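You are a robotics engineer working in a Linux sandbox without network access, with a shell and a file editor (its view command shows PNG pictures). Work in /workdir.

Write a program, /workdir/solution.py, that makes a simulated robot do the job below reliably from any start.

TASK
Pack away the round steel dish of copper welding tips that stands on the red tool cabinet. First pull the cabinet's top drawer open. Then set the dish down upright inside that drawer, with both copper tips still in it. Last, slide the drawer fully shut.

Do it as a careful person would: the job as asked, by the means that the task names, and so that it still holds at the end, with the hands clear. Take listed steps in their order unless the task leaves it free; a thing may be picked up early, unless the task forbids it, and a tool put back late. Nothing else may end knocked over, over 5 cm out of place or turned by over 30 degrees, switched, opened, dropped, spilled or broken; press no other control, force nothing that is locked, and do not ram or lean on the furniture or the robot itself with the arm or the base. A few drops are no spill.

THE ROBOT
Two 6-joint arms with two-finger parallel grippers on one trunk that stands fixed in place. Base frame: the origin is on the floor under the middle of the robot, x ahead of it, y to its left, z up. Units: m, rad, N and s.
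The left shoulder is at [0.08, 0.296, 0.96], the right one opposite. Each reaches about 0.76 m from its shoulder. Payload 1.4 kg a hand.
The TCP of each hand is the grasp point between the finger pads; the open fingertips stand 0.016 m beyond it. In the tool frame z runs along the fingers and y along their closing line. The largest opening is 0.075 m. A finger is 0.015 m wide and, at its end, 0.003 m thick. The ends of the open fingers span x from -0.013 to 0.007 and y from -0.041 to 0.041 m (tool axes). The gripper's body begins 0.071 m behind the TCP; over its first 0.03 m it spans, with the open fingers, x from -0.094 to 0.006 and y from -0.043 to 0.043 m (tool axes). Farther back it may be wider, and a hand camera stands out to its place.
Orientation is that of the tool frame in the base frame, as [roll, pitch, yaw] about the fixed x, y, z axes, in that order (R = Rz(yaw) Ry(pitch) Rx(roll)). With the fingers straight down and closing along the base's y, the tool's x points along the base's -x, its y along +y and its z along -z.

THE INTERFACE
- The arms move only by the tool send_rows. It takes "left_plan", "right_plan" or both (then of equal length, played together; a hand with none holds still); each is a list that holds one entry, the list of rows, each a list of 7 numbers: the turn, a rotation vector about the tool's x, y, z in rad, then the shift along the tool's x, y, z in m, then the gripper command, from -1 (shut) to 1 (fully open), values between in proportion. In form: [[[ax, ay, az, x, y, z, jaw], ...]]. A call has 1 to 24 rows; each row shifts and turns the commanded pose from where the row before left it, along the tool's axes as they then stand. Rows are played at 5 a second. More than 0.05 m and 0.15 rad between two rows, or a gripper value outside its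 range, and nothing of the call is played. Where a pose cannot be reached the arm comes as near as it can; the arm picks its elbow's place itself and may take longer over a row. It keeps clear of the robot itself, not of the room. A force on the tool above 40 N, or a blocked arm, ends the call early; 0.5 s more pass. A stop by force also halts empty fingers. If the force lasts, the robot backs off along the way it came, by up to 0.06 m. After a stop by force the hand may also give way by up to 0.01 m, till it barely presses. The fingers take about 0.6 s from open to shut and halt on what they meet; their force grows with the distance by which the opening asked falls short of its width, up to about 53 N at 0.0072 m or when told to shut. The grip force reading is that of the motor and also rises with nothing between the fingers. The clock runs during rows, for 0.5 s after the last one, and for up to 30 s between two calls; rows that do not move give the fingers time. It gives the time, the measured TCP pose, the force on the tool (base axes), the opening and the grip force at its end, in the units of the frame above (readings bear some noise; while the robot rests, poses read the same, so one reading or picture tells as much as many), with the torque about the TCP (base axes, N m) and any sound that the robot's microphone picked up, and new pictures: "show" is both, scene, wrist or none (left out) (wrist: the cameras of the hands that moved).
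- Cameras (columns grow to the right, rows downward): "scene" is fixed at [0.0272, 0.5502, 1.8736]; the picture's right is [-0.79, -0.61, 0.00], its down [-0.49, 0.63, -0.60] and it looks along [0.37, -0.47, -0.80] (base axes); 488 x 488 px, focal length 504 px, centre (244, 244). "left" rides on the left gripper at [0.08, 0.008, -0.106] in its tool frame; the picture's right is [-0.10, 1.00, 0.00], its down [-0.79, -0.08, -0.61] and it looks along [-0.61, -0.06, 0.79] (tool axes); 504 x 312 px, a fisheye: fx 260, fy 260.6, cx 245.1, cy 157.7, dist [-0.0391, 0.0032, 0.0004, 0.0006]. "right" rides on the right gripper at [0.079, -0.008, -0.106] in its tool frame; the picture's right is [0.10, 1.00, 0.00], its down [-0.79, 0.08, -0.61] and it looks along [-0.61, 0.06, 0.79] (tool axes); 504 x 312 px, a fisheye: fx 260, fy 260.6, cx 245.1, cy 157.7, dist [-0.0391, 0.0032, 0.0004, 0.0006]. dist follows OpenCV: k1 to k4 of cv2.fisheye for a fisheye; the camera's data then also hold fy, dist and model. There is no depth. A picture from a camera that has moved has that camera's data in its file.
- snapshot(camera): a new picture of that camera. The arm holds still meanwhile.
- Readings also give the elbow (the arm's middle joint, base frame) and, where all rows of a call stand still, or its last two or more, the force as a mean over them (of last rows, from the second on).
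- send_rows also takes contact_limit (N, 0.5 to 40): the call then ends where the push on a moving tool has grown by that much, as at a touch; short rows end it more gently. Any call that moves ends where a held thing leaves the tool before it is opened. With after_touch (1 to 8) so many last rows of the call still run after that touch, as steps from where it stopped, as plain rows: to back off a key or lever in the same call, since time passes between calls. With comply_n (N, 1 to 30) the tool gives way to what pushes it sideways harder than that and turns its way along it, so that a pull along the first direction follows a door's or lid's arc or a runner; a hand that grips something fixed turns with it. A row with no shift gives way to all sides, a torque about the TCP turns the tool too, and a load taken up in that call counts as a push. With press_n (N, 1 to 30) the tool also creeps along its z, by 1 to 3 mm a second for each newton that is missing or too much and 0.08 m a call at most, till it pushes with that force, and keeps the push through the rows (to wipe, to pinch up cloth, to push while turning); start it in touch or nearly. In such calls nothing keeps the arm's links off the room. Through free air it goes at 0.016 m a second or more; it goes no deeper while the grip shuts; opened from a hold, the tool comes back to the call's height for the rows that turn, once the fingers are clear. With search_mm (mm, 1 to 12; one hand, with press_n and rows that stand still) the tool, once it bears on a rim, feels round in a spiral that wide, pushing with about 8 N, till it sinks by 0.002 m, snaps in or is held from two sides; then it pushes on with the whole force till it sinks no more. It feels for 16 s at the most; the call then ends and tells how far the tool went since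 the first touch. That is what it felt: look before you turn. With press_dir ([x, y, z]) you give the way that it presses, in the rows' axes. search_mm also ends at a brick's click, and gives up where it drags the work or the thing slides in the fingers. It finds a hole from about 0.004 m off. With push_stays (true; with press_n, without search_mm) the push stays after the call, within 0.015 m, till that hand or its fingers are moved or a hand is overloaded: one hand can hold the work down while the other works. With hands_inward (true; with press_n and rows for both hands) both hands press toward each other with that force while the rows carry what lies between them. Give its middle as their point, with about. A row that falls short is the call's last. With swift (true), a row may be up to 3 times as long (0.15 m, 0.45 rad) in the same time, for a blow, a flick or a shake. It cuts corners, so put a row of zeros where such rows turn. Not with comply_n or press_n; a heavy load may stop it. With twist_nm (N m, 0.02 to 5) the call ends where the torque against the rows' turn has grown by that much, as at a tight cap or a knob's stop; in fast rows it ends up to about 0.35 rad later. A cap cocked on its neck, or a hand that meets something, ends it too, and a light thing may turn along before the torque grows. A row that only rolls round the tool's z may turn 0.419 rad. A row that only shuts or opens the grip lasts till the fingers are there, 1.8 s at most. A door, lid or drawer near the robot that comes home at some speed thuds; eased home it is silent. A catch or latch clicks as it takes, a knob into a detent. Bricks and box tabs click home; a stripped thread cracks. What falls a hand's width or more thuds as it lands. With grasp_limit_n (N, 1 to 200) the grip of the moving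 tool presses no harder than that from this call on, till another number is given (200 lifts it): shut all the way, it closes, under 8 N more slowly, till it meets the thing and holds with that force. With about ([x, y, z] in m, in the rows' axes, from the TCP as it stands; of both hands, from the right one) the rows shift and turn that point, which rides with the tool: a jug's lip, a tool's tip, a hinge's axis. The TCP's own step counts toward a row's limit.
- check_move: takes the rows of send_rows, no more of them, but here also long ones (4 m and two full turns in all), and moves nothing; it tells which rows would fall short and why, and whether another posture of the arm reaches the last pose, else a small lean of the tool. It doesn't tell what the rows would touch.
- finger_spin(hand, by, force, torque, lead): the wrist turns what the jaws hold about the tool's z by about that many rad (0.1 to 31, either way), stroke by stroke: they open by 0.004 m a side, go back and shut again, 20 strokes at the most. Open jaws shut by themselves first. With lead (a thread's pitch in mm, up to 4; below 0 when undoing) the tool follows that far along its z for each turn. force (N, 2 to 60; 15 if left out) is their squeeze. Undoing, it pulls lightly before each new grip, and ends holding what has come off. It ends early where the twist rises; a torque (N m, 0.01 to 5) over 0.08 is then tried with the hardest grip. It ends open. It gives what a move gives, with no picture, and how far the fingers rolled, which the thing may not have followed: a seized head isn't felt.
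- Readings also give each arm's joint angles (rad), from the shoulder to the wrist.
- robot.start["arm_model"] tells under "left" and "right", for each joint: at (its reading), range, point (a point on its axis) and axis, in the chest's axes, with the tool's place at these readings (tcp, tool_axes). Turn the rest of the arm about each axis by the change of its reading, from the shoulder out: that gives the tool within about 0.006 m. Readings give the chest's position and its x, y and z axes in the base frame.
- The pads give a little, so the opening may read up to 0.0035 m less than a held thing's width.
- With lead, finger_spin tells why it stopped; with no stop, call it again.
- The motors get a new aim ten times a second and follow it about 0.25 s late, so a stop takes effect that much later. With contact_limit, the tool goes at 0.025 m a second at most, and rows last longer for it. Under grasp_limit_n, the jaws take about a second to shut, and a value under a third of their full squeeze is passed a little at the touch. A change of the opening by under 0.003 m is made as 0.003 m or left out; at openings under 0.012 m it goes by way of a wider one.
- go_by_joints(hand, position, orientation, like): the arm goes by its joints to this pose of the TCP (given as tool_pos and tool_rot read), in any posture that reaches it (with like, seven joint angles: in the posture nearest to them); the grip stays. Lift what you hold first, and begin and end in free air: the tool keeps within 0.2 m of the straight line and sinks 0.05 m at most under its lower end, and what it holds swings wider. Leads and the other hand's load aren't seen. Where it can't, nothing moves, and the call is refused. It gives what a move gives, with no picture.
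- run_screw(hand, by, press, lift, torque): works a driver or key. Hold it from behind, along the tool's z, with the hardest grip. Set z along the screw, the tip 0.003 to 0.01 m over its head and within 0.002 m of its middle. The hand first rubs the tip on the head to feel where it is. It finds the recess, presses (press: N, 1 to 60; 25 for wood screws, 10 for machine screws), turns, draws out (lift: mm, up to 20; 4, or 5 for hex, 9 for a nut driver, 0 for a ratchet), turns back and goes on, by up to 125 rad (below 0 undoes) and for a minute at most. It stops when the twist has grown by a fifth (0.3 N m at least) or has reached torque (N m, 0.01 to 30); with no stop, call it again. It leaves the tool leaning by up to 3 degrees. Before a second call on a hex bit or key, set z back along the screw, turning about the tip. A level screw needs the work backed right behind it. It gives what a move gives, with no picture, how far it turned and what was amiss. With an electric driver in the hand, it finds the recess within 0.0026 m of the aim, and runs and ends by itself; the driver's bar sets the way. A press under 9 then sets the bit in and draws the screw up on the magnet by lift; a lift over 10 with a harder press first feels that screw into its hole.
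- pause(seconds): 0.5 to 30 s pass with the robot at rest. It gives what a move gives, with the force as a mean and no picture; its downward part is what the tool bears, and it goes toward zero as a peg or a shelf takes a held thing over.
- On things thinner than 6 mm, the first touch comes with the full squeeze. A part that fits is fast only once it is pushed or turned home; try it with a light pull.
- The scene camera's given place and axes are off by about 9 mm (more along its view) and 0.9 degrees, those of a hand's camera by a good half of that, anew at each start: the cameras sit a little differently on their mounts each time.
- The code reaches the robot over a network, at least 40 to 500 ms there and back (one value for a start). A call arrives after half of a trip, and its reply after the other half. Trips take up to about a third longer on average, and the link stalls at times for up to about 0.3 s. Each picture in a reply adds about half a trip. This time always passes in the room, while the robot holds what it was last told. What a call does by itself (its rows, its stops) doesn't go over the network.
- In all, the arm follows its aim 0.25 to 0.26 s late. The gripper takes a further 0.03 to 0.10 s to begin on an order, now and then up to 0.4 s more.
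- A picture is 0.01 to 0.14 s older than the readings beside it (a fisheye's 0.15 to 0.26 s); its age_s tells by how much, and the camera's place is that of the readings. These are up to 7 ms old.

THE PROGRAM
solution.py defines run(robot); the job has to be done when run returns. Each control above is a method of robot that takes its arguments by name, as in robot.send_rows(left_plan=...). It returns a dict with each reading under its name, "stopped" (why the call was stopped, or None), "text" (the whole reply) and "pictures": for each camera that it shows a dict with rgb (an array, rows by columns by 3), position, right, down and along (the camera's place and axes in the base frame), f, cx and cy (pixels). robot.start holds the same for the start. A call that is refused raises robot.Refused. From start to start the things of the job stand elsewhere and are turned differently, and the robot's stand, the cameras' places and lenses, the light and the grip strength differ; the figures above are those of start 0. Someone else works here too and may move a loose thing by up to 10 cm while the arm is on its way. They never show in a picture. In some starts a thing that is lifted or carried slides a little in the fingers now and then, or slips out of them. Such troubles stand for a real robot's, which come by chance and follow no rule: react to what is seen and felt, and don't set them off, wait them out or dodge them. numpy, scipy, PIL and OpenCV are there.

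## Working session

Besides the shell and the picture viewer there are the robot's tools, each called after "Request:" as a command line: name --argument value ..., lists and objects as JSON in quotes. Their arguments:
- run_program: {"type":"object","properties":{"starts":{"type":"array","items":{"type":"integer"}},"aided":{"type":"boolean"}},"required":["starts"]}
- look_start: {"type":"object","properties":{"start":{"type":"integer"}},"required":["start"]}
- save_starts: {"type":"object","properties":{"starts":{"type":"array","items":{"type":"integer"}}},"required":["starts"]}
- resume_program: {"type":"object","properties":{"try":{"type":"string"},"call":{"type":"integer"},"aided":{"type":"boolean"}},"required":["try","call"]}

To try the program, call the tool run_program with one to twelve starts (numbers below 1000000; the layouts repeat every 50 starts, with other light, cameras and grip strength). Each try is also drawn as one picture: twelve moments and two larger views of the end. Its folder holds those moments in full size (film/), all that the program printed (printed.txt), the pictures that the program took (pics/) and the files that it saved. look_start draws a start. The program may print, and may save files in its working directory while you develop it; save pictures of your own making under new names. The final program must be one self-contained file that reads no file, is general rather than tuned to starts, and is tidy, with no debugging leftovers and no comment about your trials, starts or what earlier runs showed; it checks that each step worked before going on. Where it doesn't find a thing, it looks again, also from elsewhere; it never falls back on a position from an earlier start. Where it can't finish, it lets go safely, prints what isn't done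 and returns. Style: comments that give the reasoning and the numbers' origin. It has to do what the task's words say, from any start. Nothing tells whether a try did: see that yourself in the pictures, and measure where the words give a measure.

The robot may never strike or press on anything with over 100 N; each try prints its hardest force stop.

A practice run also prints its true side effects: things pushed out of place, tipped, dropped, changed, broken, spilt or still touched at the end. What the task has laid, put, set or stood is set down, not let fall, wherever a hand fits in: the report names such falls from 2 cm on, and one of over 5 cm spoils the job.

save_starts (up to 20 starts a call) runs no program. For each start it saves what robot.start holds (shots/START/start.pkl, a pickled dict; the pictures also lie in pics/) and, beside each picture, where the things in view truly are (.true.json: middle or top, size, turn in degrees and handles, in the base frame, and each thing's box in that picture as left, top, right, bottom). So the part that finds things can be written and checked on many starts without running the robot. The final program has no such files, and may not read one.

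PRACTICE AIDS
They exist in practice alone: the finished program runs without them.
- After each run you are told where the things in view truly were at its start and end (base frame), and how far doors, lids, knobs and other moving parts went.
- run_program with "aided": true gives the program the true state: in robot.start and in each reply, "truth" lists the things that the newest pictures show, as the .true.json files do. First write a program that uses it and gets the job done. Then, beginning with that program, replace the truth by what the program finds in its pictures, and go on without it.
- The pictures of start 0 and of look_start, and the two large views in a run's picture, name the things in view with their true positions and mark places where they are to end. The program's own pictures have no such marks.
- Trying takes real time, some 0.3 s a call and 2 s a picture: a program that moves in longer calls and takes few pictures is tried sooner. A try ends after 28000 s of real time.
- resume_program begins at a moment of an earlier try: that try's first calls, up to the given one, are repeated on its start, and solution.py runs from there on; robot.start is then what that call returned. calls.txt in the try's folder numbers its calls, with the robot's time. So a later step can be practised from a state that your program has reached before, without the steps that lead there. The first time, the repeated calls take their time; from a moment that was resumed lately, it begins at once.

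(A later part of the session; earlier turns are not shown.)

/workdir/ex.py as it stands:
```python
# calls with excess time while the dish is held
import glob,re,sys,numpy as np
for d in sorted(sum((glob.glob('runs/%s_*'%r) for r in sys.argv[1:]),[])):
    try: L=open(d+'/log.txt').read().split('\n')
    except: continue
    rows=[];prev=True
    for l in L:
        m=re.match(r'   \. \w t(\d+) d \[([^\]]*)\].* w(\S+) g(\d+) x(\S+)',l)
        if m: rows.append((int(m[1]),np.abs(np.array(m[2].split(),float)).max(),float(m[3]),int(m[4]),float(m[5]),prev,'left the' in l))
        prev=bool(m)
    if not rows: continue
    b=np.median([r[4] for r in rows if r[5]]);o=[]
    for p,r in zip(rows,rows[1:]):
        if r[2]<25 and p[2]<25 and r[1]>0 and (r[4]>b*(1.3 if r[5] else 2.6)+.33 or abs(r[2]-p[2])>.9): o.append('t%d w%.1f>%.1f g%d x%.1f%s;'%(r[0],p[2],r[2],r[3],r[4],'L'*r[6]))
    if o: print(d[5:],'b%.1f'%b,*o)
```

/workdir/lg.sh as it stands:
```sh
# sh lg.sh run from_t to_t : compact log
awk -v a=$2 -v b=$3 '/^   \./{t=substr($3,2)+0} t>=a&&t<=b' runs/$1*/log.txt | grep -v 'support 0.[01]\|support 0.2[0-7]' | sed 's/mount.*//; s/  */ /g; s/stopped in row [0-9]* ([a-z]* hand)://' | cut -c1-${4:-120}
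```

```bash
cd /workdir && cat src/p2_vision.py
```

```text
# ---------------------------------------------------------------------------------------------
# Seeing
# ---------------------------------------------------------------------------------------------

def redness(rgb):
    """Over 0.15 for the cabinet's paint, lit or shaded; about 0 for grey, beige, cork and orange."""
    red, green, blue = np.moveaxis(rgb, -1, 0)
    return (red - green - np.abs(green - blue)) / (red + green + blue + 30)


class View:
    """A picture with its lens. `pose` is the camera's; it starts as given, in the base frame."""

    def __init__(self, picture):
        self.rgb = np.asarray(picture["rgb"], np.float32)
        self.focal = np.array([picture["f"], picture.get("fy", picture["f"])])
        self.centre = np.array([picture["cx"], picture["cy"]]) - 0.5
        self.fisheye = np.asarray(picture["dist"]) if picture.get("model") == "fisheye" else None
        axes = np.c_[picture["right"], picture["down"], picture["along"]]
        self.pose = pose(turn(turn_of(axes)), picture["position"])
        self.usable = np.zeros(self.rgb.shape[:2], np.float32)
        self.usable[3:-3, 3:-3] = 1
        if self.fisheye is not None:
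            rows, columns = np.indices(self.usable.shape)      # black beyond about 1 rad
            self.usable *= np.hypot(columns - self.centre[0], rows - self.centre[1]) < 0.98 * self.focal[0]

    def project(self, points, camera=None):
        local = transform(inverse(self.pose if camera is None else camera), points)
        across, ahead = local[..., :2], local[..., 2:]
        if self.fisheye is None:
            return self.centre + self.focal * across / np.maximum(ahead, 1e-3)
        radius = np.linalg.norm(across, axis=-1, keepdims=True) + 1e-12
        angle = np.arctan2(radius, ahead)
        angle = angle * np.polyval([*self.fisheye[::-1], 1], angle ** 2)
        return self.centre + self.focal * across * angle / radius

    @staticmethod
    def sample(image, pixels):
        """The image's values at an array (rows, columns, 2) of pixels; zero outside it."""
        return cv2.remap(image, np.clip(pixels, -9, 9999).astype(np.float32), None, cv2.INTER_LINEAR)

    def shows(self, points):
        return self.sample(self.usable, self.project(points)[None])[0] > 0.99

    def hide(self, points, border):
        """Leave out the part of the picture that the points span, and a border in pixels."""
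        hull = cv2.convexHull(self.project(points).astype(np.int32))
        cv2.fillConvexPoly(self.usable, hull, 0)
        cv2.polylines(self.usable, [hull], True, 0, 2 * border)

    def edge_directions(self):
        """Each pixel's edge direction as a double angle, so that dark-to-light counts like
        light-to-dark (steel shows both). Its length levels off above the picture's grain, which
        makes it all but independent of exposure."""
        smooth = cv2.GaussianBlur(np.sqrt(self.rgb + 4), (0, 0), 0.7)
        dx, dy = cv2.Sobel(smooth, -1, 1, 0), cv2.Sobel(smooth, -1, 0, 1)
        xx, yy, xy = (dx * dx).sum(2), (dy * dy).sum(2), (dx * dy).sum(2)
        grain = 8 * np.percentile(xx + yy, 30) + 10
        return (np.dstack([xx - yy, 2 * xy]) * (self.usable / (xx + yy + grain))[..., None]).astype(np.float32)

    def expected_edges(self, points, tangents, cameras):
        """For each camera pose: the points' pixels, and what edge_directions should show there."""
        pixels = self.project(points, cameras)
        x, y = np.moveaxis(unit(self.project(points + 0.001 * tangents, cameras) - pixels), -1, 0)
        return pixels, np.dstack([y * y - x * x, -2 * x * y])


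def climb(score, directions, spread, blurs):
    """The small change that scores best: each round tries many changes, then narrows in on the
    best tenth, with the edges blurred less from round to round."""
    noise = np.random.default_rng(0).normal(size=(len(blurs), 600, len(spread)))
    middle, shape = np.zeros(len(spread)), np.diag(spread)
    for blur, scatter in zip(blurs, noise):
        changes = middle + scatter @ shape.T
        scores = score(cv2.GaussianBlur(directions, (0, 0), blur), changes)
        best = np.argsort(-scores)[:60]
        middle = changes[best].mean(0)
        shape = np.linalg.cholesky(np.cov(changes[best].T) + 1e-12 * np.eye(len(spread)))
    return middle, scores[best].mean()


# The outline of one finger as its camera sees it, in tool axes, with y counted from the pad:
# the pad's slanted edge and the two straight stretches of the finger's back.
FINGER_EDGES = [([-0.016, 0, 0.006], [-0.0395, 0, -0.030]),
                ([0.006, 0.0012, 0.012], [0.006, 0.005, -0.008]),
                ([0.006, 0.006, -0.014], [0.006, 0.017, -0.040])]
FINGER_CORNERS = [[0.006, 0, 0.016], [-0.010, 0, 0.015], [-0.075, 0, -0.080],
                  [0.006, 0.020, -0.042], [0.006, 0.023, -0.060], [-0.060, 0.023, -0.080]]


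def on_finger(points, side, opening):
    return (np.asarray(points) + [0, opening / 2, 0]) * [1, side, 1]


def fit_camera_mount(view, directions, nominal):
    """Where a hand's camera sits on the tool (up to 1 cm off the given place), from the outline
    of the fully open fingers."""
    lines = np.array([np.linspace(*on_finger(edge, side, FULL_OPENING), 8)
                      for side in (-1, 1) for edge in FINGER_EDGES])
    tangents = np.repeat(unit(lines[:, -1] - lines[:, 0]), 8, axis=0)
    spread = np.array([0.004, 0.003, 0.005])

    def score(edges, shifts):
        pixels, expected = view.expected_edges(lines.reshape(-1, 3), tangents, shifted(nominal, shifts))
        return (view.sample(edges, pixels) * expected).sum(2).mean(1) - 0.002 * ((shifts / spread) ** 2).sum(1)

    return shifted(nominal, climb(score, directions, spread, [2, 2, 1.5, 1.5, 1, 1, 1])[0])


def hide_gripper(view, tool, opening):
    for side in (-1, 1):
        view.hide(transform(tool, on_finger(FINGER_CORNERS, side, opening)), 4)
    view.usable[int(0.75 * len(view.usable)):] = 0      # the finger rails fill the lowest quarter


OTHER, RED, MIRROR = range(3)


def cabinet_parts(opened):
    """The cabinet as boxes with their paint. Shaded steel mirrors the red, so it proves nothing."""
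    width, depth, lip = (-HALF_WIDTH, HALF_WIDTH), (FRONT, BACK), (0.95, LIP_Z)
    inner = HALF_WIDTH - LIP_WIDTH
    parts = [(box(depth, width, (0.2, 0.955)), RED),
             (box((FRONT + LIP_WIDTH, BACK - LIP_WIDTH), (-inner, inner), (0.95, MAT_Z)), OTHER),
             (box((FRONT, FRONT + LIP_WIDTH), width, lip), RED),
             (box((BACK - LIP_WIDTH, BACK), width, lip), RED),
             (box(depth, (inner, HALF_WIDTH), lip), RED),
             (box(depth, (-inner, -HALF_WIDTH), lip), RED)]
    length = (-PULL_HALF_LENGTH, PULL_HALF_LENGTH)
    for offset, plate in ((opened * U, OTHER), (DRAWER_PITCH * UP, MIRROR), (2 * DRAWER_PITCH * UP, MIRROR)):
        parts += [(box((PULL_FRONT + 0.001, FRONT), length, (PULL_TOP - 0.003, PULL_TOP)) - offset, plate),
                  (box((PULL_FRONT, PULL_FRONT + 0.003), length, (PULL_BOTTOM, PULL_TOP)) - offset, OTHER)]
    if opened > 0.03:
        panel = (-PANEL_HALF_WIDTH, PANEL_HALF_WIDTH)
        out = (PANEL_BACK - opened, FRONT)
        parts += [(box((FRONT, PANEL_BACK), panel, (PANEL_BOTTOM, PANEL_TOP)) - opened * U, RED),
                  (box((FRONT - 0.0005, FRONT), panel, (PANEL_BOTTOM, SLOT_TOP)), OTHER),
                  (box(out, panel, (PANEL_BOTTOM, PANEL_TOP - 0.001)), MIRROR)]
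    boxes, paints = zip(*parts)
    return np.array(boxes), np.array(paints)


def first_hits(boxes, eye, rays):
    """How far each ray goes before it meets a box (inf if never), and which box that is."""
    with np.errstate(divide="ignore", invalid="ignore"):
        planes = (boxes - eye) / rays[:, None, None]
    enter, leave = planes.min(2).max(2), planes.max(2).min(2)
    enter = np.where((enter <= leave) & (enter > 0), enter, np.inf)
    return enter.min(1), enter.argmin(1)


def paint_edges(view, opened):
    """Points in view where the red paint should end, and the way to the red side in the picture."""
    boxes, paints = cabinet_parts(opened)
    points, tangents = [], []
    for (low, high), axis, corner in itertools.product(boxes, range(3), itertools.product((0, 1), (0, 1))):
        count = int((high - low)[axis] / 0.009)
        if count > 1:
            share = np.insert(np.tile(corner, (count, 1)).astype(float), axis, (np.arange(count) + 0.5) / count, 1)
            points.append(low + share * (high - low))
            tangents.append(np.tile(np.eye(3)[axis], (count, 1)))
    points, tangents = np.vstack(points), np.vstack(tangents)
    eye = view.pose[:3, 3]
    rays = unit(points - eye)
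    beside = unit(np.cross(rays, tangents))
    sides = []
    for sign in (1, -1):
        depth, part = first_hits(boxes, eye, rays + sign * 0.0003 * beside)
        sides.append(np.where(np.isfinite(depth), paints[part], OTHER))
    keep = (sides[0] + sides[1] == RED + OTHER) & view.shows(points)
    keep &= first_hits(boxes, eye, rays)[0] > np.linalg.norm(points - eye, axis=1) - 0.001
    points, tangents, to_red = points[keep], tangents[keep], (beside * (sides[0] - sides[1])[:, None])[keep]
    pixels = view.project(points)
    normals = unit(view.project(points + 0.001 * tangents) - pixels) @ [[0, 1], [-1, 0]]
    facing = ((view.project(points + 0.001 * to_red) - pixels) * normals).sum(1, keepdims=True)
    return points, normals * np.sign(facing)


def match_paint_edges(view, opened, reach):
    """Seek each expected edge within `reach` pixels; gives points, normals and the pixels found."""
    points, normals = paint_edges(view, opened)
    if not len(points):
        return points, normals, normals
    steps = np.arange(-reach - 2, reach + 2.1, 0.25)
    across = view.project(points)[:, None] + steps[:, None] * normals[:, None]
    colours = view.sample(view.rgb, across)
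    red, usable = np.clip(redness(colours), 0, 0.25), view.sample(view.usable, across)
    # Redness 2 pixels to either side says that it is the edge, the colour's slope says where.
    is_edge = ramp(red[:, 16:] - red[:, :-16], 0.05, 0.13) * (red[:, :-16] < 0.1) * usable[:, 16:] * usable[:, :-16]
    strength = is_edge * np.linalg.norm(colours[:, 11:-5] - colours[:, 5:-11], axis=2)
    found = strength.max(1) > 4
    pixels = across[np.arange(len(points)), 8 + strength.argmax(1)]
    return points[found], normals[found], pixels[found]


def fit_to_cabinet(view, opened, pivot, doubt, reaches):
    """Correct view.pose till the cabinet's edges lie on the picture's. `doubt` is how far off it
    may be (three turns about the pivot, three shifts). Gives the number of points that agree."""
    # A seventh unknown takes up the pixel or so by which blur spreads the red.
    guess, change, doubt, agreeing = view.pose, np.zeros(7), np.r_[doubt, 0.5], 0
    for reach in reaches:
        points, normals, pixels = match_paint_edges(view, opened, reach)
        if len(points) < 8:
            view.pose = guess
            return 0
        tolerance = max(reach / 5, 0.7)

        def misses(change):
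            return ((view.project(points, nudged(guess, change[:6], pivot)) - pixels) * normals).sum(1) - change[6]

        def costs(change):
            # Far misses are other things' edges and count for little. Neighbours on an edge err
            # together, so four of them weigh as one.
            miss = misses(change) / tolerance
            return np.r_[np.sign(miss) * np.sqrt(np.log1p(miss ** 2) / 4), change / doubt]

        change = least_squares(costs, change, x_scale=doubt, max_nfev=40).x
        view.pose = nudged(guess, change[:6], pivot)
        agreeing = int((np.abs(misses(change)) < 1.2).sum())
    return agreeing


def level_grid(us, vs, z):
    return np.dstack([*np.meshgrid(us, vs, indexing="ij"), np.full((len(us), len(vs)), z)])


def beam_offset(view, cabinet):
    """How far ahead of its true place the top front edge of the robot's beam shows; 0 if hidden."""
    offsets = np.arange(-0.06, 0.06, 0.002)
    pixels = view.project(level_grid(BEAM[1, 0] + offsets, np.linspace(-0.4, 0.4, 81), BEAM[1, 2]), cabinet @ view.pose)
    shown = view.sample(view.usable, pixels).min(0) > 0.99
    if shown.sum() < 25:
        return 0
    shade = np.log(view.sample(view.rgb.mean(2), pixels)[:, shown] + 10)
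    step = np.abs(np.median(shade[4:] - shade[:-4], axis=1))
    first = np.argmax(step > 0.08)      # the even top varies by 3 % at most
    return offsets[2 + first + step[first:first + 4].argmax()] if first else 0


def find_cabinet(view):
    """The cabinet's pose in the base frame, or None; leaves view.pose in the cabinet's frame.

    Its top is a thin red frame round a dark mat, with the bright pull on the robot's side."""
    cell = 0.006
    grey = view.rgb.mean(2) / np.percentile(view.rgb.mean(2), 90)
    red = ramp(redness(view.rgb), 0.06, 0.2).astype(np.float32)
    dark = ((1 - ramp(grey, 0.5, 0.7)) * (1 - red) - 0.6).astype(np.float32)
    bright = (ramp(grey, 0.4, 0.9) - 0.5).astype(np.float32)

    u, v, _ = np.moveaxis(level_grid(np.arange(-0.012, 0.5, cell), np.arange(-0.348, 0.35, cell), 0), -1, 0)
    inset = np.minimum(np.minimum(u - FRONT, BACK - u), HALF_WIDTH - np.abs(v))
    frame = 1.0 * (np.abs(inset - 0.004) < 0.009) - (np.abs(inset - 0.028) < 0.009)
    pull = (np.abs(u - 0.009) < 0.009) & (np.abs(v) < PULL_HALF_LENGTH)
    patterns = [(red, LIP_Z, frame), (dark, LIP_Z, 0.05 * (inset > 0.015)), (bright, PULL_TOP, 0.5 * pull)]

    us, vs = np.arange(0.15, 1.5, cell), np.arange(-1.1, 1.1, cell)     # all that the arms can reach
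    guesses = []
    for yaw in np.radians(np.arange(-120, 121, 2.5)):
        heading = pose(turn(yaw * UP))
        pixels = {z: view.project(level_grid(us, vs, z), inverse(heading) @ view.pose) for z in (LIP_Z, PULL_TOP)}
        score = sum(cv2.matchTemplate(view.sample(image, pixels[z]), pattern.astype(np.float32), cv2.TM_CCORR)
                    for image, z, pattern in patterns)
        row, column = np.unravel_index(score.argmax(), score.shape)
        guesses.append((score.max(), heading @ pose(position=[us[row] - u[0, 0], vs[column] - v[0, 0], 0])))
    given = view.pose
    view.pose = inverse(max(guesses, key=lambda guess: guess[0])[1]) @ given
    # The scene camera's given tilt and height are trusted: one corner alone tells neither.
    doubt = [0.005, 0.005, 0.04, 0.03, 0.03, 0.002] if view.fisheye is None else [0.04, 0.04, 0.1, 0.05, 0.05, 0.012]
    agreeing = fit_to_cabinet(view, 0, view.pose[:3, 3], doubt, [12, 8, 5, 3])
    # Nothing hides the cabinet from a hand: two thirds of its edges agree, up to 0.4 in a false fit.
    if agreeing < 45 or view.fisheye is not None and agreeing < 0.55 * len(paint_edges(view, 0)[0]):
        return None
    heading = turn(turn_of(given[:3, :3] @ view.pose[:3, :3].T) * UP)
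    return pose(heading, (given[:3, 3] - heading @ view.pose[:3, 3]) * [1, 1, 0])


def dish_support(view, directions, dishes):
    """How well the edges of the rim and of the bowl's floor show for each of the dish poses."""
    cameras = inverse(dishes) @ view.pose
    points, tangents = np.hstack([ring(RIM_RADIUS, RIM_Z, 48), ring(BOWL_RADIUS, BOWL_Z, 24)])
    pixels, expected = view.expected_edges(points, tangents, cameras)
    sight = cameras[:, None, :3, 3] - points
    over_rim = points + sight * (RIM_Z - points[:, 2:]) / np.maximum(sight[..., 2:], 1e-3)
    unhidden = (points[:, 2] == RIM_Z) | (np.linalg.norm(over_rim[..., :2], axis=-1) < RIM_RADIUS - 0.003)
    shown = (unhidden * view.sample(view.usable, pixels))[..., None]
    # The mean direction does not count, or a thin ellipse would fit any straight lines.
    mean = (expected * shown).sum(1, keepdims=True) / (shown.sum(1, keepdims=True) + 1e-6)
    expected = (expected - mean) * shown
    support = (view.sample(directions, pixels) * expected).sum((1, 2))
    support /= np.sqrt(60 * np.maximum((expected ** 2).sum((1, 2)), 15))    # a whole dish shows 60 points
    if view.fisheye is None:
        return support
    # To a hand, a far dish is a sliver against the room's clutter: under 45 pixels wide it counts for less.
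    eye = cameras[:, :3, 3] - RIM_Z * UP
    return support * ramp(2 * RIM_RADIUS * view.focal[0] * eye[:, 2] / (eye ** 2).sum(1), 5, 45)


def fit_dish(view, guess, doubt, pivot=None):
    """The dish's pose near a guess that is off by about `doubt`, and how well its edges show."""
    pivot = guess[:3, 3] if pivot is None else pivot
    doubt = np.asarray(doubt)

    def score(edges, changes):
        return dish_support(view, edges, nudged(guess, changes, pivot)) - 0.004 * ((changes / doubt) ** 2).sum(1)

    blur = view.focal[0] * doubt[3:].max() / distance(view.pose, guess) / 2
    change, support = climb(score, view.edge_directions(), doubt, np.geomspace(np.clip(blur, 1, 5), 1, 12))
    return nudged(guess, change, pivot), support


def seek_dish(view, dishes):
    """The one of many poses, a few millimetres apart, at which a dish shows best."""
    depth = np.linalg.norm(view.pose[:3, 3] - dishes[:, :3, 3].mean(0))
    directions = cv2.GaussianBlur(view.edge_directions(), (0, 0), np.clip(view.focal[0] * 0.0015 / depth, 1, 2))
    directions -= cv2.GaussianBlur(directions, (0, 0), 8)       # or clutter would fit everywhere
    batches = np.array_split(dishes, len(dishes) // 1000 + 1)
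    return dishes[np.concatenate([dish_support(view, directions, batch) for batch in batches]).argmax()]


def standing_poses(u_range, v_range, z):
    return pose(position=level_grid(np.arange(*u_range, 0.004), np.arange(*v_range, 0.004), z).reshape(-1, 3))


def propped_poses():
    """Of a dish with its foot up on the cabinet's front lip, which holds it 11 mm over the mat."""
    dishes = standing_poses((FRONT, CLEAR_OF_LIP), (-0.29, 0.29), MAT_Z)
    slope = np.arctan2(0.011, dishes[:, :1, 3] + 2 * FOOT_RADIUS - CLEAR_OF_LIP)
    return dishes @ pose(turn(slope * V), FOOT_RADIUS * np.sin(slope) * UP)


def fit_swung_dish(view, guess, pivot):
    """Like fit_dish, for a dish that may have swung by 20 degrees or so about the pivot."""
    doubt = np.array([0.1, 0.1, 0.1, 0.004, 0.004, 0.004])
    swings = np.random.default_rng(0).normal(size=(20000, 6)) * [0.2, 0.2, 0.1, 0.003, 0.003, 0.003]
    kept = fit_dish(view, guess, doubt, pivot)
    swung = fit_dish(view, seek_dish(view, nudged(guess, swings, pivot)), doubt / 2, pivot)
    return swung if swung[1] > kept[1] + 0.03 else kept


def range_dish(view, guess):
    """Like fit_dish, for a standing dish in a view whose own height may be off by 2 cm: the size
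    at which the dish shows tells its distance."""
    sight = (view.pose - guess)[:3, 3] - RIM_Z * UP
    u, v, z = combinations(*[np.linspace(-0.016, 0.016, 17)] * 2, np.linspace(-0.024, 0.024, 17))
    dishes = shifted(guess, np.c_[u, v, 0 * z] + np.outer(z, sight / sight[2]))
    return fit_dish(view, seek_dish(view, dishes), [0.02, 0.02, 0.001, 0.004, 0.004, 0.004])


def seen_opening(view):
    """How far the top drawer stands out, by the line where its bright pull meets the red front."""
    us = np.arange(-0.40, 0.07, 0.001)
    colours = view.sample(view.rgb, view.project(level_grid(us, np.linspace(-0.27, 0.27, 55), PULL_TOP)))
    red = ramp(redness(colours), 0.04, 0.15)
    steel = ramp(colours.mean(2) / np.percentile(view.rgb.mean(2), 90), 0.3, 1) * (1 - red)
    scores = [(steel[row - 30:row].mean(0) * red[row:row + 12].mean(0)).sum() for row in range(30, len(us) - 12)]
    return FRONT - us[30 + np.argmax(scores)]


def orange_patches(view, centre, size, cell, saturation):
    """The patches in a level rectangle that are at least so orange, each as an array of points."""
    grid = centre + level_grid(*(np.arange(-side / 2, side / 2, cell) for side in size), 0)
    pixels = view.project(grid)
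    colours, shown = view.sample(view.rgb, pixels), view.sample(view.usable, pixels) > 0.99
    if not shown.any():
        return []
    grey = np.median(colours[shown], axis=0) + 1        # mat and steel give the camera's colour cast
    red, green, blue = np.moveaxis(colours * grey.mean() / grey, -1, 0)
    hue_fits = (green - blue > 0.25 * (red - blue)) & (red > green)     # between the paint's red and yellow
    orange = hue_fits & (red - blue > saturation * (red + green + blue + 60))
    count, labels = cv2.connectedComponents(cv2.medianBlur((orange & shown).astype(np.uint8), 3))
    return [grid[labels == label] for label in range(1, count)]


def find_block(view):
    """A box round the pale cork block, or None unless most of it shows (it covers 0.007 square
    metres). From the scene camera, a shelf of like colour may hide a part: the box then takes
    in all that the shelf hides."""
    eye, outlines = view.pose[:3, 3], []
    for top in orange_patches(view, [0.2, 0, MAT_Z + BLOCK_HEIGHT], (0.32, 0.64), 0.004, 0.06):
        # The patch takes in the block's sides: the block is where it overlaps its own shadow on the mat.
        shadow = top + (top - eye) * BLOCK_HEIGHT / (eye[2] - top[0, 2])
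        outline = np.array([np.maximum(top.min(0), shadow.min(0)), np.minimum(top.max(0), shadow.max(0))])
        area = np.maximum(outline[1] - outline[0], 0)[:2].prod()
        if min(area, len(top) * 0.004 ** 2) > 0.005:
            outlines.append(np.sort(outline, axis=0))
            if area < 0.015 and np.abs(top[:, 1]).max() < 0.31:
                return outlines[-1]
    return outlines[0] if outlines and view.fisheye is None else None


def count_tips(view, dish):
    """The copper tips on the dish's floor. Each shows 80 to 200 square millimetres."""
    centre = dish[:3, 3] + (BOWL_Z + TIP_RADIUS) * UP
    foreshortening = unit(view.pose[:3, 3] - centre)[2]
    areas = [len(patch) * foreshortening for patch in orange_patches(view, centre, (0.13, 0.13), 0.001, 0.12)
             if np.linalg.norm(patch.mean(0) - centre) < BOWL_RADIUS + 0.002]       # the wall mirrors them
    return sum(int(area > 50) + int(area > 235) for area in areas)
```

Request:
run_program --starts '[600,601,602,603,604,605,606,607,608,609,610,611]'

```text
start 600: the program ran to its end; ended at 207 s after 126 calls; force stops 0; side effects: tip was pushed out of place; tip was pushed out of place; tip dish was dropped, not set down; picture: runs/091_start600/film.png
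truly, at the start (base frame, m): top tool cabinet drawer middle [0.708, 0.241, 0.872], slid to 0.0 (shut 0.0, open 0.375); steel parts dish middle [0.74, 0.203, 0.981], turned -45.0 degrees; sanding block middle [0.552, 0.368, 0.975], turned 45.0 degrees; second tool cabinet drawer middle [0.708, 0.241, 0.779], slid to 0.0 (shut 0.0, open 0.375); vice handle middle [0.733, -0.568, 0.928], turned to 0.0 degrees (shut 0.0, open 8640.0); parts bin middle [0.262, 0.685, 0.86], turned -49.0 degrees
truly, at the end (base frame, m): top tool cabinet drawer middle [0.515, 0.049, 0.872], slid to 0.2726 (shut 0.0, open 0.375); steel parts dish middle [0.552, 0.099, 0.873], turned -51.0 degrees; top tool cabinet drawer inside top [0.579, 0.112, 0.852], turned -45.0 degrees; new contact tip middle [0.507, 0.092, 0.87], turned -173.0 degrees; new contact tip middle [0.453, -0.035, 0.856], turned -41.0 degrees; sanding block middle [0.552, 0.368, 0.975], turned 45.0 degrees; second tool cabinet drawer middle [0.708, 0.241, 0.779], slid to 0.0 (shut 0.0, open 0.375); third tool cabinet drawer middle [0.708, 0.241, 0.685], slid to 0.0 (shut 0.0, open 0.375)
truly, parts that move: top tool cabinet drawer slides from 0 (shut) to 375 (open) mm: 0 at the start, 0 to 272.6 on the way, 272.6 at the end; second tool cabinet drawer slides from 0 (shut) to 375 (open) mm: 0 at the start, 0 to 0 on the way, 0 at the end; vice handle turns from 0 (shut) to 8640 (open) degrees: 0 at the start, 0 to 0 on the way, 0 at the end; third tool cabinet drawer slides from 0 (shut) to 375 (open) mm: 0 at the start, 0 to 0 on the way, 0 at the end; fourth tool cabinet drawer slides from 0 (shut) to 375 (open) mm: 0 at the start, 0 to 0 on the way, 0 at the end
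Not done: set the dish down in it with both tips; slide the drawer shut (fewer than two copper tips show in the dish).

start 601: the program ran to its end; ended at 189 s after 113 calls; force stops 1, the hardest at 46 N; side effects: none; picture: runs/091_start601/film.png
truly, at the start (base frame, m): top tool cabinet drawer middle [0.821, -0.13, 0.872], slid to 0.0 (shut 0.0, open 0.375); steel parts dish middle [0.814, -0.18, 0.981], turned -90.0 degrees; vice jaw middle [0.441, -0.72, 0.912], slid to 0.0 (shut 0.0, open 0.096); new contact tip middle [0.814, -0.2, 0.977], turned -90.0 degrees; new contact tip middle [0.814, -0.16, 0.977], turned -90.0 degrees
truly, at the end (base frame, m): top tool cabinet drawer middle [0.821, -0.13, 0.872], slid to -0.0 (shut 0.0, open 0.375); steel parts dish middle [0.84, -0.01, 0.873], turned -44.0 degrees
truly, parts that move: top tool cabinet drawer slides from 0 (shut) to 375 (open) mm: 0 at the start, 0 to 267.7 on the way, -0 at the end; vice jaw slides from 0 (shut) to 96 (open) mm: 0 at the start, 0 to 0 on the way, 0 at the end; second tool cabinet drawer slides from 0 (shut) to 375 (open) mm: 0 at the start, 0 to 0 on the way, 0 at the end; third tool cabinet drawer slides from 0 (shut) to 375 (open) mm: 0 at the start, 0 to 0 on the way, 0 at the end; fourth tool cabinet drawer slides from 0 (shut) to 375 (open) mm: 0 at the start, 0 to 0 on the way, 0 at the end
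Done: the dish stands in the shut top drawer with both tips in it.

start 602: the program ran to its end; ended at 167 s after 105 calls; force stops 0; side effects: none; picture: runs/091_start602/film.png
truly, at the start (base frame, m): top tool cabinet drawer middle [0.814, 0.206, 0.872], slid to 0.0 (shut 0.0, open 0.375); steel parts dish middle [0.774, 0.174, 0.981], turned -45.0 degrees; parts bin middle [0.368, 0.65, 0.86], turned -49.0 degrees; sanding block middle [0.658, 0.332, 0.975], turned 45.0 degrees
truly, at the end (base frame, m): top tool cabinet drawer middle [0.814, 0.206, 0.872], slid to -0.0 (shut 0.0, open 0.375); steel parts dish middle [0.797, 0.242, 0.873], turned -72.0 degrees; sanding block middle [0.658, 0.332, 0.975], turned 45.0 degrees
truly, parts that move: top tool cabinet drawer slides from 0 (shut) to 375 (open) mm: 0 at the start, 0 to 269.9 on the way, -0 at the end; second tool cabinet drawer slides from 0 (shut) to 375 (open) mm: 0 at the start, 0 to 0 on the way, 0 at the end; third tool cabinet drawer slides from 0 (shut) to 375 (open) mm: 0 at the start, 0 to 0 on the way, 0 at the end; fourth tool cabinet drawer slides from 0 (shut) to 375 (open) mm: 0 at the start, 0 to 0 on the way, 0 at the end
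Done: the dish stands in the shut top drawer with both tips in it.

start 603: the program ran to its end; ended at 106 s after 62 calls; force stops 0; side effects: none; picture: runs/091_start603/film.png
truly, at the start (base frame, m): top tool cabinet drawer middle [0.637, 0.241, 0.872], slid to 0.0 (shut 0.0, open 0.375); steel parts dish middle [0.549, 0.257, 0.981], turned -45.0 degrees; new contact tip middle [0.535, 0.272, 0.977], turned -45.0 degrees; sanding block middle [0.481, 0.368, 0.975], turned 45.0 degrees; new contact tip middle [0.563, 0.243, 0.977], turned -45.0 degrees; second tool cabinet drawer middle [0.637, 0.241, 0.779], slid to 0.0 (shut 0.0, open 0.375); ink pad middle [0.782, 0.392, 0.966], turned -45.0 degrees; vice handle middle [0.663, -0.568, 0.928], turned to 0.0 degrees (shut 0.0, open 8640.0); third tool cabinet drawer middle [0.637, 0.241, 0.685], slid to 0.0 (shut 0.0, open 0.375); rubber stamp middle [0.888, 0.314, 0.999], turned -45.0 degrees; vice jaw middle [0.786, -0.444, 0.912], slid to 0.0 (shut 0.0, open 0.096)
truly, at the end (base frame, m): top tool cabinet drawer middle [0.637, 0.241, 0.872], slid to 0.0 (shut 0.0, open 0.375); steel parts dish middle [0.627, 0.234, 0.873], turned -67.0 degrees; sanding block middle [0.481, 0.368, 0.975], turned 45.0 degrees; new contact tip middle [0.619, 0.252, 0.87], turned -67.0 degrees; new contact tip middle [0.635, 0.216, 0.87], turned -66.0 degrees; second tool cabinet drawer middle [0.637, 0.241, 0.779], slid to 0.0 (shut 0.0, open 0.375)
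truly, parts that move: top tool cabinet drawer slides from 0 (shut) to 375 (open) mm: 0 at the start, 0 to 224.5 on the way, 0 at the end; second tool cabinet drawer slides from 0 (shut) to 375 (open) mm: 0 at the start, 0 to 0 on the way, 0 at the end; vice handle turns from 0 (shut) to 8640 (open) degrees: 0 at the start, 0 to 0 on the way, 0 at the end; third tool cabinet drawer slides from 0 (shut) to 375 (open) mm: 0 at the start, 0 to 0 on the way, 0 at the end; vice jaw slides from 0 (shut) to 96 (open) mm: 0 at the start, 0 to 0 on the way, 0 at the end; fourth tool cabinet drawer slides from 0 (shut) to 375 (open) mm: 0 at the start, 0 to 0 on the way, 0 at the end
Done: the dish stands in the shut top drawer with both tips in it.

start 604: the program ran to its end; ended at 162 s after 110 calls; force stops 0; side effects: none; picture: runs/091_start604/film.png
truly, at the start (base frame, m): top tool cabinet drawer middle [0.743, 0.206, 0.872], slid to 0.0 (shut 0.0, open 0.375); steel parts dish middle [0.772, 0.105, 0.981], turned -45.0 degrees; sanding block middle [0.587, 0.332, 0.975], turned 45.0 degrees; parts bin middle [0.297, 0.65, 0.86], turned -49.0 degrees
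truly, at the end (base frame, m): top tool cabinet drawer middle [0.743, 0.206, 0.872], slid to 0.0 (shut 0.0, open 0.375); steel parts dish middle [0.751, 0.222, 0.873], turned -57.0 degrees; sanding block middle [0.587, 0.332, 0.975], turned 45.0 degrees; new contact tip middle [0.74, 0.239, 0.87], turned -58.0 degrees; new contact tip middle [0.76, 0.206, 0.87], turned -59.0 degrees
truly, parts that move: top tool cabinet drawer slides from 0 (shut) to 375 (open) mm: 0 at the start, 0 to 269.7 on the way, 0 at the end; second tool cabinet drawer slides from 0 (shut) to 375 (open) mm: 0 at the start, 0 to 0 on the way, 0 at the end; third tool cabinet drawer slides from 0 (shut) to 375 (open) mm: 0 at the start, 0 to 0 on the way, 0 at the end; fourth tool cabinet drawer slides from 0 (shut) to 375 (open) mm: 0 at the start, 0 to 0 on the way, 0 at the end
Done: the dish stands in the shut top drawer with both tips in it.

start 605: the program ran to its end; ended at 130 s after 70 calls; force stops 0; side effects: none; picture: runs/091_start605/film.png
truly, at the start (base frame, m): top tool cabinet drawer middle [0.673, 0.277, 0.872], slid to 0.0 (shut 0.0, open 0.375); steel parts dish middle [0.636, 0.241, 0.981], turned -45.0 degrees; sanding block middle [0.516, 0.403, 0.975], turned 45.0 degrees; new contact tip middle [0.622, 0.255, 0.977], turned -45.0 degrees; new contact tip middle [0.65, 0.227, 0.977], turned -45.0 degrees; vice handle middle [0.698, -0.532, 0.928], turned to 0.0 degrees (shut 0.0, open 8640.0); second tool cabinet drawer middle [0.673, 0.277, 0.779], slid to 0.0 (shut 0.0, open 0.375); third tool cabinet drawer middle [0.673, 0.277, 0.685], slid to 0.0 (shut 0.0, open 0.375); vice jaw middle [0.821, -0.409, 0.912], slid to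 0.0 (shut 0.0, open 0.096)
truly, at the end (base frame, m): top tool cabinet drawer middle [0.673, 0.277, 0.872], slid to 0.0 (shut 0.0, open 0.375); steel parts dish middle [0.709, 0.252, 0.873], turned -65.0 degrees; sanding block middle [0.516, 0.403, 0.975], turned 45.0 degrees
truly, parts that move: top tool cabinet drawer slides from 0 (shut) to 375 (open) mm: 0 at the start, 0 to 261.5 on the way, 0 at the end; vice handle turns from 0 (shut) to 8640 (open) degrees: 0 at the start, 0 to 0 on the way, 0 at the end; second tool cabinet drawer slides from 0 (shut) to 375 (open) mm: 0 at the start, 0 to 0 on the way, 0 at the end; third tool cabinet drawer slides from 0 (shut) to 375 (open) mm: 0 at the start, 0 to 0 on the way, 0 at the end; vice jaw slides from 0 (shut) to 96 (open) mm: 0 at the start, 0 to 0 on the way, 0 at the end; fourth tool cabinet drawer slides from 0 (shut) to 375 (open) mm: 0 at the start, 0 to 0 on the way, 0 at the end
Done: the dish stands in the shut top drawer with both tips in it.

start 606: the program ran to its end; ended at 103 s after 66 calls; force stops 0; side effects: none; picture: runs/091_start606/film.png
truly, at the start (base frame, m): top tool cabinet drawer middle [0.708, 0.241, 0.872], slid to 0.0 (shut 0.0, open 0.375); steel parts dish middle [0.661, 0.216, 0.981], turned -45.0 degrees; sanding block middle [0.552, 0.368, 0.975], turned 45.0 degrees; new contact tip middle [0.647, 0.23, 0.977], turned -45.0 degrees; new contact tip middle [0.675, 0.202, 0.977], turned -45.0 degrees; second tool cabinet drawer middle [0.708, 0.241, 0.779], slid to 0.0 (shut 0.0, open 0.375); vice handle middle [0.733, -0.568, 0.928], turned to 0.0 degrees (shut 0.0, open 8640.0)
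truly, at the end (base frame, m): top tool cabinet drawer middle [0.708, 0.241, 0.872], slid to 0.0 (shut 0.0, open 0.375); steel parts dish middle [0.694, 0.276, 0.873], turned -66.0 degrees; sanding block middle [0.552, 0.368, 0.975], turned 45.0 degrees; new contact tip middle [0.686, 0.294, 0.87], turned -67.0 degrees; new contact tip middle [0.701, 0.257, 0.87], turned -67.0 degrees
truly, parts that move: top tool cabinet drawer slides from 0 (shut) to 375 (open) mm: 0 at the start, 0 to 271 on the way, 0 at the end; second tool cabinet drawer slides from 0 (shut) to 375 (open) mm: 0 at the start, 0 to 0 on the way, 0 at the end; vice handle turns from 0 (shut) to 8640 (open) degrees: 0 at the start, 0 to 0 on the way, 0 at the end; third tool cabinet drawer slides from 0 (shut) to 375 (open) mm: 0 at the start, 0 to 0 on the way, 0 at the end; fourth tool cabinet drawer slides from 0 (shut) to 375 (open) mm: 0 at the start, 0 to 0 on the way, 0 at the end
Done: the dish stands in the shut top drawer with both tips in it.

start 607: the program ran to its end; ended at 132 s after 66 calls; force stops 0; side effects: none; picture: runs/091_start607/film.png
truly, at the start (base frame, m): top tool cabinet drawer middle [0.673, 0.206, 0.872], slid to 0.0 (shut 0.0, open 0.375); steel parts dish middle [0.638, 0.168, 0.981], turned -45.0 degrees; sanding block middle [0.516, 0.332, 0.975], turned 45.0 degrees; new contact tip middle [0.624, 0.182, 0.977], turned -45.0 degrees; new contact tip middle [0.652, 0.154, 0.977], turned -45.0 degrees; second tool cabinet drawer middle [0.673, 0.206, 0.779], slid to 0.0 (shut 0.0, open 0.375); ink pad middle [0.871, 0.303, 0.966], turned -45.0 degrees; third tool cabinet drawer middle [0.673, 0.206, 0.685], slid to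 0.0 (shut 0.0, open 0.375); vice handle middle [0.698, -0.603, 0.928], turned to 0.0 degrees (shut 0.0, open 8640.0)
truly, at the end (base frame, m): top tool cabinet drawer middle [0.673, 0.206, 0.872], slid to 0.0 (shut 0.0, open 0.375); steel parts dish middle [0.688, 0.204, 0.873], turned -65.0 degrees; sanding block middle [0.516, 0.332, 0.975], turned 45.0 degrees; new contact tip middle [0.679, 0.222, 0.87], turned -65.0 degrees; new contact tip middle [0.696, 0.186, 0.87], turned -65.0 degrees; second tool cabinet drawer middle [0.673, 0.206, 0.779], slid to 0.0 (shut 0.0, open 0.375)
truly, parts that move: top tool cabinet drawer slides from 0 (shut) to 375 (open) mm: 0 at the start, 0 to 269.4 on the way, 0 at the end; second tool cabinet drawer slides from 0 (shut) to 375 (open) mm: 0 at the start, 0 to 0 on the way, 0 at the end; third tool cabinet drawer slides from 0 (shut) to 375 (open) mm: 0 at the start, 0 to 0 on the way, 0 at the end; vice handle turns from 0 (shut) to 8640 (open) degrees: 0 at the start, 0 to 0 on the way, 0 at the end; fourth tool cabinet drawer slides from 0 (shut) to 375 (open) mm: 0 at the start, 0 to 0 on the way, 0 at the end
Done: the dish stands in the shut top drawer with both tips in it.

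start 608: the program ran to its end; ended at 109 s after 70 calls; force stops 0; side effects: none; picture: runs/091_start608/film.png
truly, at the start (base frame, m): top tool cabinet drawer middle [0.708, 0.241, 0.872], slid to 0.0 (shut 0.0, open 0.375); steel parts dish middle [0.614, 0.262, 0.981], turned -45.0 degrees; sanding block middle [0.552, 0.368, 0.975], turned 45.0 degrees; new contact tip middle [0.6, 0.276, 0.977], turned -45.0 degrees; new contact tip middle [0.629, 0.248, 0.977], turned -45.0 degrees; second tool cabinet drawer middle [0.708, 0.241, 0.779], slid to 0.0 (shut 0.0, open 0.375); vice handle middle [0.733, -0.568, 0.928], turned to 0.0 degrees (shut 0.0, open 8640.0); parts bin middle [0.262, 0.685, 0.86], turned -49.0 degrees
truly, at the end (base frame, m): top tool cabinet drawer middle [0.708, 0.241, 0.872], slid to 0.0 (shut 0.0, open 0.375); steel parts dish middle [0.717, 0.249, 0.873], turned -68.0 degrees; sanding block middle [0.552, 0.368, 0.975], turned 45.0 degrees
truly, parts that move: top tool cabinet drawer slides from 0 (shut) to 375 (open) mm: 0 at the start, 0 to 269 on the way, 0 at the end; second tool cabinet drawer slides from 0 (shut) to 375 (open) mm: 0 at the start, 0 to 0 on the way, 0 at the end; vice handle turns from 0 (shut) to 8640 (open) degrees: 0 at the start, 0 to 0 on the way, 0 at the end; third tool cabinet drawer slides from 0 (shut) to 375 (open) mm: 0 at the start, 0 to 0 on the way, 0 at the end; fourth tool cabinet drawer slides from 0 (shut) to 375 (open) mm: 0 at the start, 0 to 0 on the way, 0 at the end
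Done: the dish stands in the shut top drawer with both tips in it.

start 609: the program ran to its end; ended at 161 s after 105 calls; force stops 0; side effects: none; picture: runs/091_start609/film.png
truly, at the start (base frame, m): top tool cabinet drawer middle [0.814, 0.206, 0.872], slid to 0.0 (shut 0.0, open 0.375); steel parts dish middle [0.787, 0.161, 0.981], turned -45.0 degrees; sanding block middle [0.658, 0.332, 0.975], turned 45.0 degrees; parts bin middle [0.368, 0.65, 0.86], turned -49.0 degrees
truly, at the end (base frame, m): top tool cabinet drawer middle [0.814, 0.206, 0.872], slid to -0.0 (shut 0.0, open 0.375); steel parts dish middle [0.795, 0.243, 0.873], turned -68.0 degrees; sanding block middle [0.658, 0.332, 0.975], turned 45.0 degrees
truly, parts that move: top tool cabinet drawer slides from 0 (shut) to 375 (open) mm: 0 at the start, 0 to 271.3 on the way, -0 at the end; second tool cabinet drawer slides from 0 (shut) to 375 (open) mm: 0 at the start, 0 to 0 on the way, 0 at the end; third tool cabinet drawer slides from 0 (shut) to 375 (open) mm: 0 at the start, 0 to 0 on the way, 0 at the end; fourth tool cabinet drawer slides from 0 (shut) to 375 (open) mm: 0 at the start, 0 to 0 on the way, 0 at the end
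Done: the dish stands in the shut top drawer with both tips in it.

start 610: the program ran to its end; ended at 106 s after 69 calls; force stops 0; side effects: none; picture: runs/091_start610/film.png
truly, at the start (base frame, m): top tool cabinet drawer middle [0.743, 0.135, 0.872], slid to 0.0 (shut 0.0, open 0.375); steel parts dish middle [0.653, 0.153, 0.981], turned -45.0 degrees; sanding block middle [0.587, 0.262, 0.975], turned 45.0 degrees; parts bin middle [0.297, 0.579, 0.86], turned -49.0 degrees; new contact tip middle [0.639, 0.168, 0.977], turned -45.0 degrees; new contact tip middle [0.667, 0.139, 0.977], turned -45.0 degrees
truly, at the end (base frame, m): top tool cabinet drawer middle [0.743, 0.135, 0.872], slid to 0.0 (shut 0.0, open 0.375); steel parts dish middle [0.721, 0.174, 0.873], turned -74.0 degrees; sanding block middle [0.587, 0.262, 0.975], turned 45.0 degrees; new contact tip middle [0.716, 0.192, 0.87], turned -74.0 degrees; new contact tip middle [0.73, 0.156, 0.87], turned -64.0 degrees
truly, parts that move: top tool cabinet drawer slides from 0 (shut) to 375 (open) mm: 0 at the start, 0 to 268.7 on the way, 0 at the end; second tool cabinet drawer slides from 0 (shut) to 375 (open) mm: 0 at the start, 0 to 0 on the way, 0 at the end; third tool cabinet drawer slides from 0 (shut) to 375 (open) mm: 0 at the start, 0 to 0 on the way, 0 at the end; fourth tool cabinet drawer slides from 0 (shut) to 375 (open) mm: 0 at the start, 0 to 0 on the way, 0 at the end
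Done: the dish stands in the shut top drawer with both tips in it.

start 611: the program ran to its end; ended at 121 s after 64 calls; force stops 0; side effects: none; picture: runs/091_start611/film.png
truly, at the start (base frame, m): top tool cabinet drawer middle [0.673, 0.277, 0.872], slid to 0.0 (shut 0.0, open 0.375); steel parts dish middle [0.7, 0.233, 0.981], turned -45.0 degrees; sanding block middle [0.516, 0.403, 0.975], turned 45.0 degrees; vice handle middle [0.698, -0.532, 0.928], turned to 0.0 degrees (shut 0.0, open 8640.0); second tool cabinet drawer middle [0.673, 0.277, 0.779], slid to 0.0 (shut 0.0, open 0.375); new contact tip middle [0.686, 0.247, 0.977], turned -45.0 degrees; new contact tip middle [0.714, 0.219, 0.977], turned -45.0 degrees; third tool cabinet drawer middle [0.673, 0.277, 0.685], slid to 0.0 (shut 0.0, open 0.375); vice jaw middle [0.821, -0.409, 0.912], slid to 0.0 (shut 0.0, open 0.096)
truly, at the end (base frame, m): top tool cabinet drawer middle [0.673, 0.277, 0.872], slid to 0.0 (shut 0.0, open 0.375); steel parts dish middle [0.709, 0.25, 0.873], turned -68.0 degrees; sanding block middle [0.516, 0.403, 0.975], turned 45.0 degrees; new contact tip middle [0.702, 0.268, 0.87], turned -68.0 degrees; new contact tip middle [0.718, 0.233, 0.87], turned -65.0 degrees
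truly, parts that move: top tool cabinet drawer slides from 0 (shut) to 375 (open) mm: 0 at the start, 0 to 251.3 on the way, 0 at the end; vice handle turns from 0 (shut) to 8640 (open) degrees: 0 at the start, 0 to 0 on the way, 0 at the end; second tool cabinet drawer slides from 0 (shut) to 375 (open) mm: 0 at the start, 0 to 0 on the way, 0 at the end; third tool cabinet drawer slides from 0 (shut) to 375 (open) mm: 0 at the start, 0 to 0 on the way, 0 at the end; vice jaw slides from 0 (shut) to 96 (open) mm: 0 at the start, 0 to 0 on the way, 0 at the end; fourth tool cabinet drawer slides from 0 (shut) to 375 (open) mm: 0 at the start, 0 to 0 on the way, 0 at the end
Done: the dish stands in the shut top drawer with both tips in it.
```

```bash
cd /workdir && python3 ex.py 091; python3 sl.py 91; grep -n -B3 -A3 'stopped' runs/091_start601/log.txt | grep -v 'fit_dish' | cut -c1-170 | head -30
```

```text
091_start600 b0.2 t119 w5.9>2.5 g54 x1.0; t167 w6.5>0.0 g30 x0.4L;
091_start604 b0.1 t70 w19.3>18.9 g6 x0.7L;
091_start600 t114 w5.9 t119 w2.5 z43@120
091_start600 t158 w6.5 z35@162 LOST t167 u-87 z1048
091_start601 t116 w9.9 z40@121 z44@127 z44@132 z45@136
091_start607 t69 w2.8 z38@74 z43@80 z44@86 z43@91
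091_start609 t109 w7.9 z34@115 z36@120 z40@124 z43@127
13 12
166-   . r t171 d [-2 -9 -5] at [-266 -155  909] F [0 0 0] w74.5 g0 x0.2 sl 15 
167-   . r t172 d [0 5 3] at [-266 -153  910] F [-1  0  2] w74.5 g0 x0.3 sl 14 
168-   . r t174 d [0 0 0] at [-263 -152  928] F [-3 -3  2] w25.0 g54 x0.6 sl 9 
169:   . r t179 d [255   0   0] at [ -43 -154  931] F [-1  0 -3] w24.6 g54 x0.3 sl 51 ['heard: click', 'stopped in row 24 (right hand): the force on the tool passed its l
170-slid (0.015, 0.01) None 0.0506
171:   . r t181 d [66  0  0] at [ -43 -154  931] F [-2  0 -1] w24.6 g54 x-3.7 sl 50 ['stopped in row 4 (right hand): the force on the tool changed by as much as was asked
172-slid (-0.015, 0.0015) None 0.0505
173-   . r t182 d [0 0 0] at [ -43 -154  928] F [-1 -1 -1] w75.0 g0 x0.5 sl 52 
174-   . r t183 d [-43  26   4] at [ -84 -128  925] F [ 7  2 -4] w75.0 g0 x0.2 sl 52 
```

```bash
cd /workdir && sh lg.sh 091_start601 150 175 130 | grep -v 'fit_dish'; grep 'slid\|locate.*right\|seen_op' runs/091_start601/log.txt | cut -c1-90 | head -12; sed -n 1,30p vis.py | cut -c1-160
```

```text
 . l t150 d [0 0 1] at [-285 428 1060] F [ 1 0 -1] w75.0 g0 x0.5 sl 74 
 . r t153 d [-108 -133 108] at [-271 -60 1086] F [3 1 3] w74.5 g0 x0.2 sl 73 
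plan_pull 0 right [-266 -150 912] z [ 85.8 -49.5 -13.9] y -1.0
 . r t161 d [ -38 -65 -167] at [-308 -125 919] F [-1 2 3] w74.5 g0 x0.2 sl 23 
 . r t162 d [0 0 0] at [-308 -124 919] F [0 1 2] w74.5 g0 x0.2 sl 23 
locate #19 right True 241 rot [ 1.1 -2.2 -2.3] pos [ 0 6 -4] 
 . r t164 d [ 9 -8 -2] at [-303 -133 915] F [ 0 1 -4] w74.5 g0 x0.5 sl 24 
 . r t164 d [0 0 0] at [-303 -133 915] F [ 0 0 -2] w74.5 g0 x0.2 sl 24 
locate #20 right True 235 rot [ 1.4 0.2 -1.2] pos [-47 17 12] 
 . r t170 d [ 84 -28 -19] at [-264 -141 917] F [-6 2 4] w74.5 g0 x0.5 sl 17 
 . r t171 d [-2 -9 -5] at [-266 -155 909] F [0 0 0] w74.5 g0 x0.2 sl 15 
 . r t172 d [0 5 3] at [-266 -153 910] F [-1 0 2] w74.5 g0 x0.3 sl 14 
 . r t174 d [0 0 0] at [-263 -152 928] F [-3 -3 2] w25.0 g54 x0.6 sl 9 
seen_opening #3 -0.004
locate #4 right True 118 rot [ 1.7  0.1 -1.6] pos [ 1 -9 -7] mount [-3.9 -2.8  2.2]
locate #5 right True 107 rot [ 1.8 -0.1 -1.8] pos [ 0 -4 -7] mount [-3.8 -2.8  2.2]
slid (np.float64(0.25), 0.01) None 0.2439
slid (np.float64(0.27), 0.003) None 0.2699
locate #7 right True 129 rot [ 1.1  0.5 -2.9] pos [ 0  1 -4] mount [-3.8 -2.8  2.3]
locate #8 right True 141 rot [ 0.8  1.1 -3. ] pos [0 4 0] mount [-3.8 -2.8  2.4]
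locate #9 right True 125 rot [ 1.3  0.9 -3. ] pos [ 1 -4 -5] mount [-3.8 -2.8  2.4]
locate #10 right True 192 rot [ 1.4  0.7 -2.6] pos [-1 -2 -4] mount [-3.7 -2.8  2.2]
locate #11 right True 153 rot [ 1.   2.3 -2.3] pos [2 2 4] mount [-3.7 -2.8  2.2]
locate #12 right True 160 rot [ 1.   2.7 -2.4] pos [3 1 7] mount [-3.7 -2.8  2.2]
locate #13 right True 125 rot [ 1.1  1.5 -2.5] pos [ 5 -7 -4] mount [-3.7 -2.8  2.2]
import time,sys,pickle,glob
from dev import start,cabT,truth,mont,loadpic
exec(open('src/p1_base.py').read()+open('src/p2_vision.py').read())
np.set_printoptions(precision=1,suppress=True,linewidth=200)
def draw(v,op=0,dish=None,z=1.,gam=.7,txt=''):
    im=(255*(v.rgb[:,:,::-1]/255)**gam*(.6+.4*v.usable[...,None])).astype(np.uint8);im=cv2.resize(im,None,fx=z,fy=z,interpolation=cv2.INTER_CUBIC)
    def dots(P,c):
        if len(P):
          for q in v.project(P): cv2.circle(im,tuple(np.clip((q+.5)*z,-9,9999).astype(int).tolist()),1,c,-1)
    if op is not None: dots(paint_edges(v,op)[0],(255,0,0));dots(match_paint_edges(v,op,2)[0],(0,255,0))
    if dish is not None: dots(transform(dish,ring(RIM_RADIUS,RIM_Z,48)[0]),(0,255,255));dots(transform(dish,ring(BOWL_RADIUS,BOWL_Z,24)[0]),(255,255,0))
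    cv2.putText(im,txt,(3,14),0,.5,(0,255,255),1)
    return im
def views(r):
    out=[]
    for d in pickle.load(open(sorted(glob.glob('runs/'+r+'*'))[-1]+'/views.pkl','rb')):
        v=View(d['pic']);v.__dict__.update(d);v.usable=v.usable.astype(np.float32);out.append(v)
    return out
def sheet(ims,n,f='pics/z.png'):
    h=max(i.shape[0] for i in ims);w=max(i.shape[1] for i in ims)
    mont([cv2.copyMakeBorder(i,0,h-i.shape[0],0,w-i.shape[1],0) for i in ims],n,f)
if __name__=='__main__':
    Vs=views(sys.argv[1]);z=float(sys.argv[3]);sel=[Vs[int(a)] for a in sys.argv[4:]] or Vs[3:];mixed=len({v.fisheye is None for v in sel})>1
    sheet([draw(v,v.op,max(v.fits,key=lambda f:f[1])[0] if v.fits else None,z*(312/488 if mixed and v.fisheye is None else 1),txt='#%d'%v.n) for v in sel],int(s
```

```bash
cd /workdir && python3 vis.py 091_start601 2 1.2 19 20
```

```text
(no output)
```

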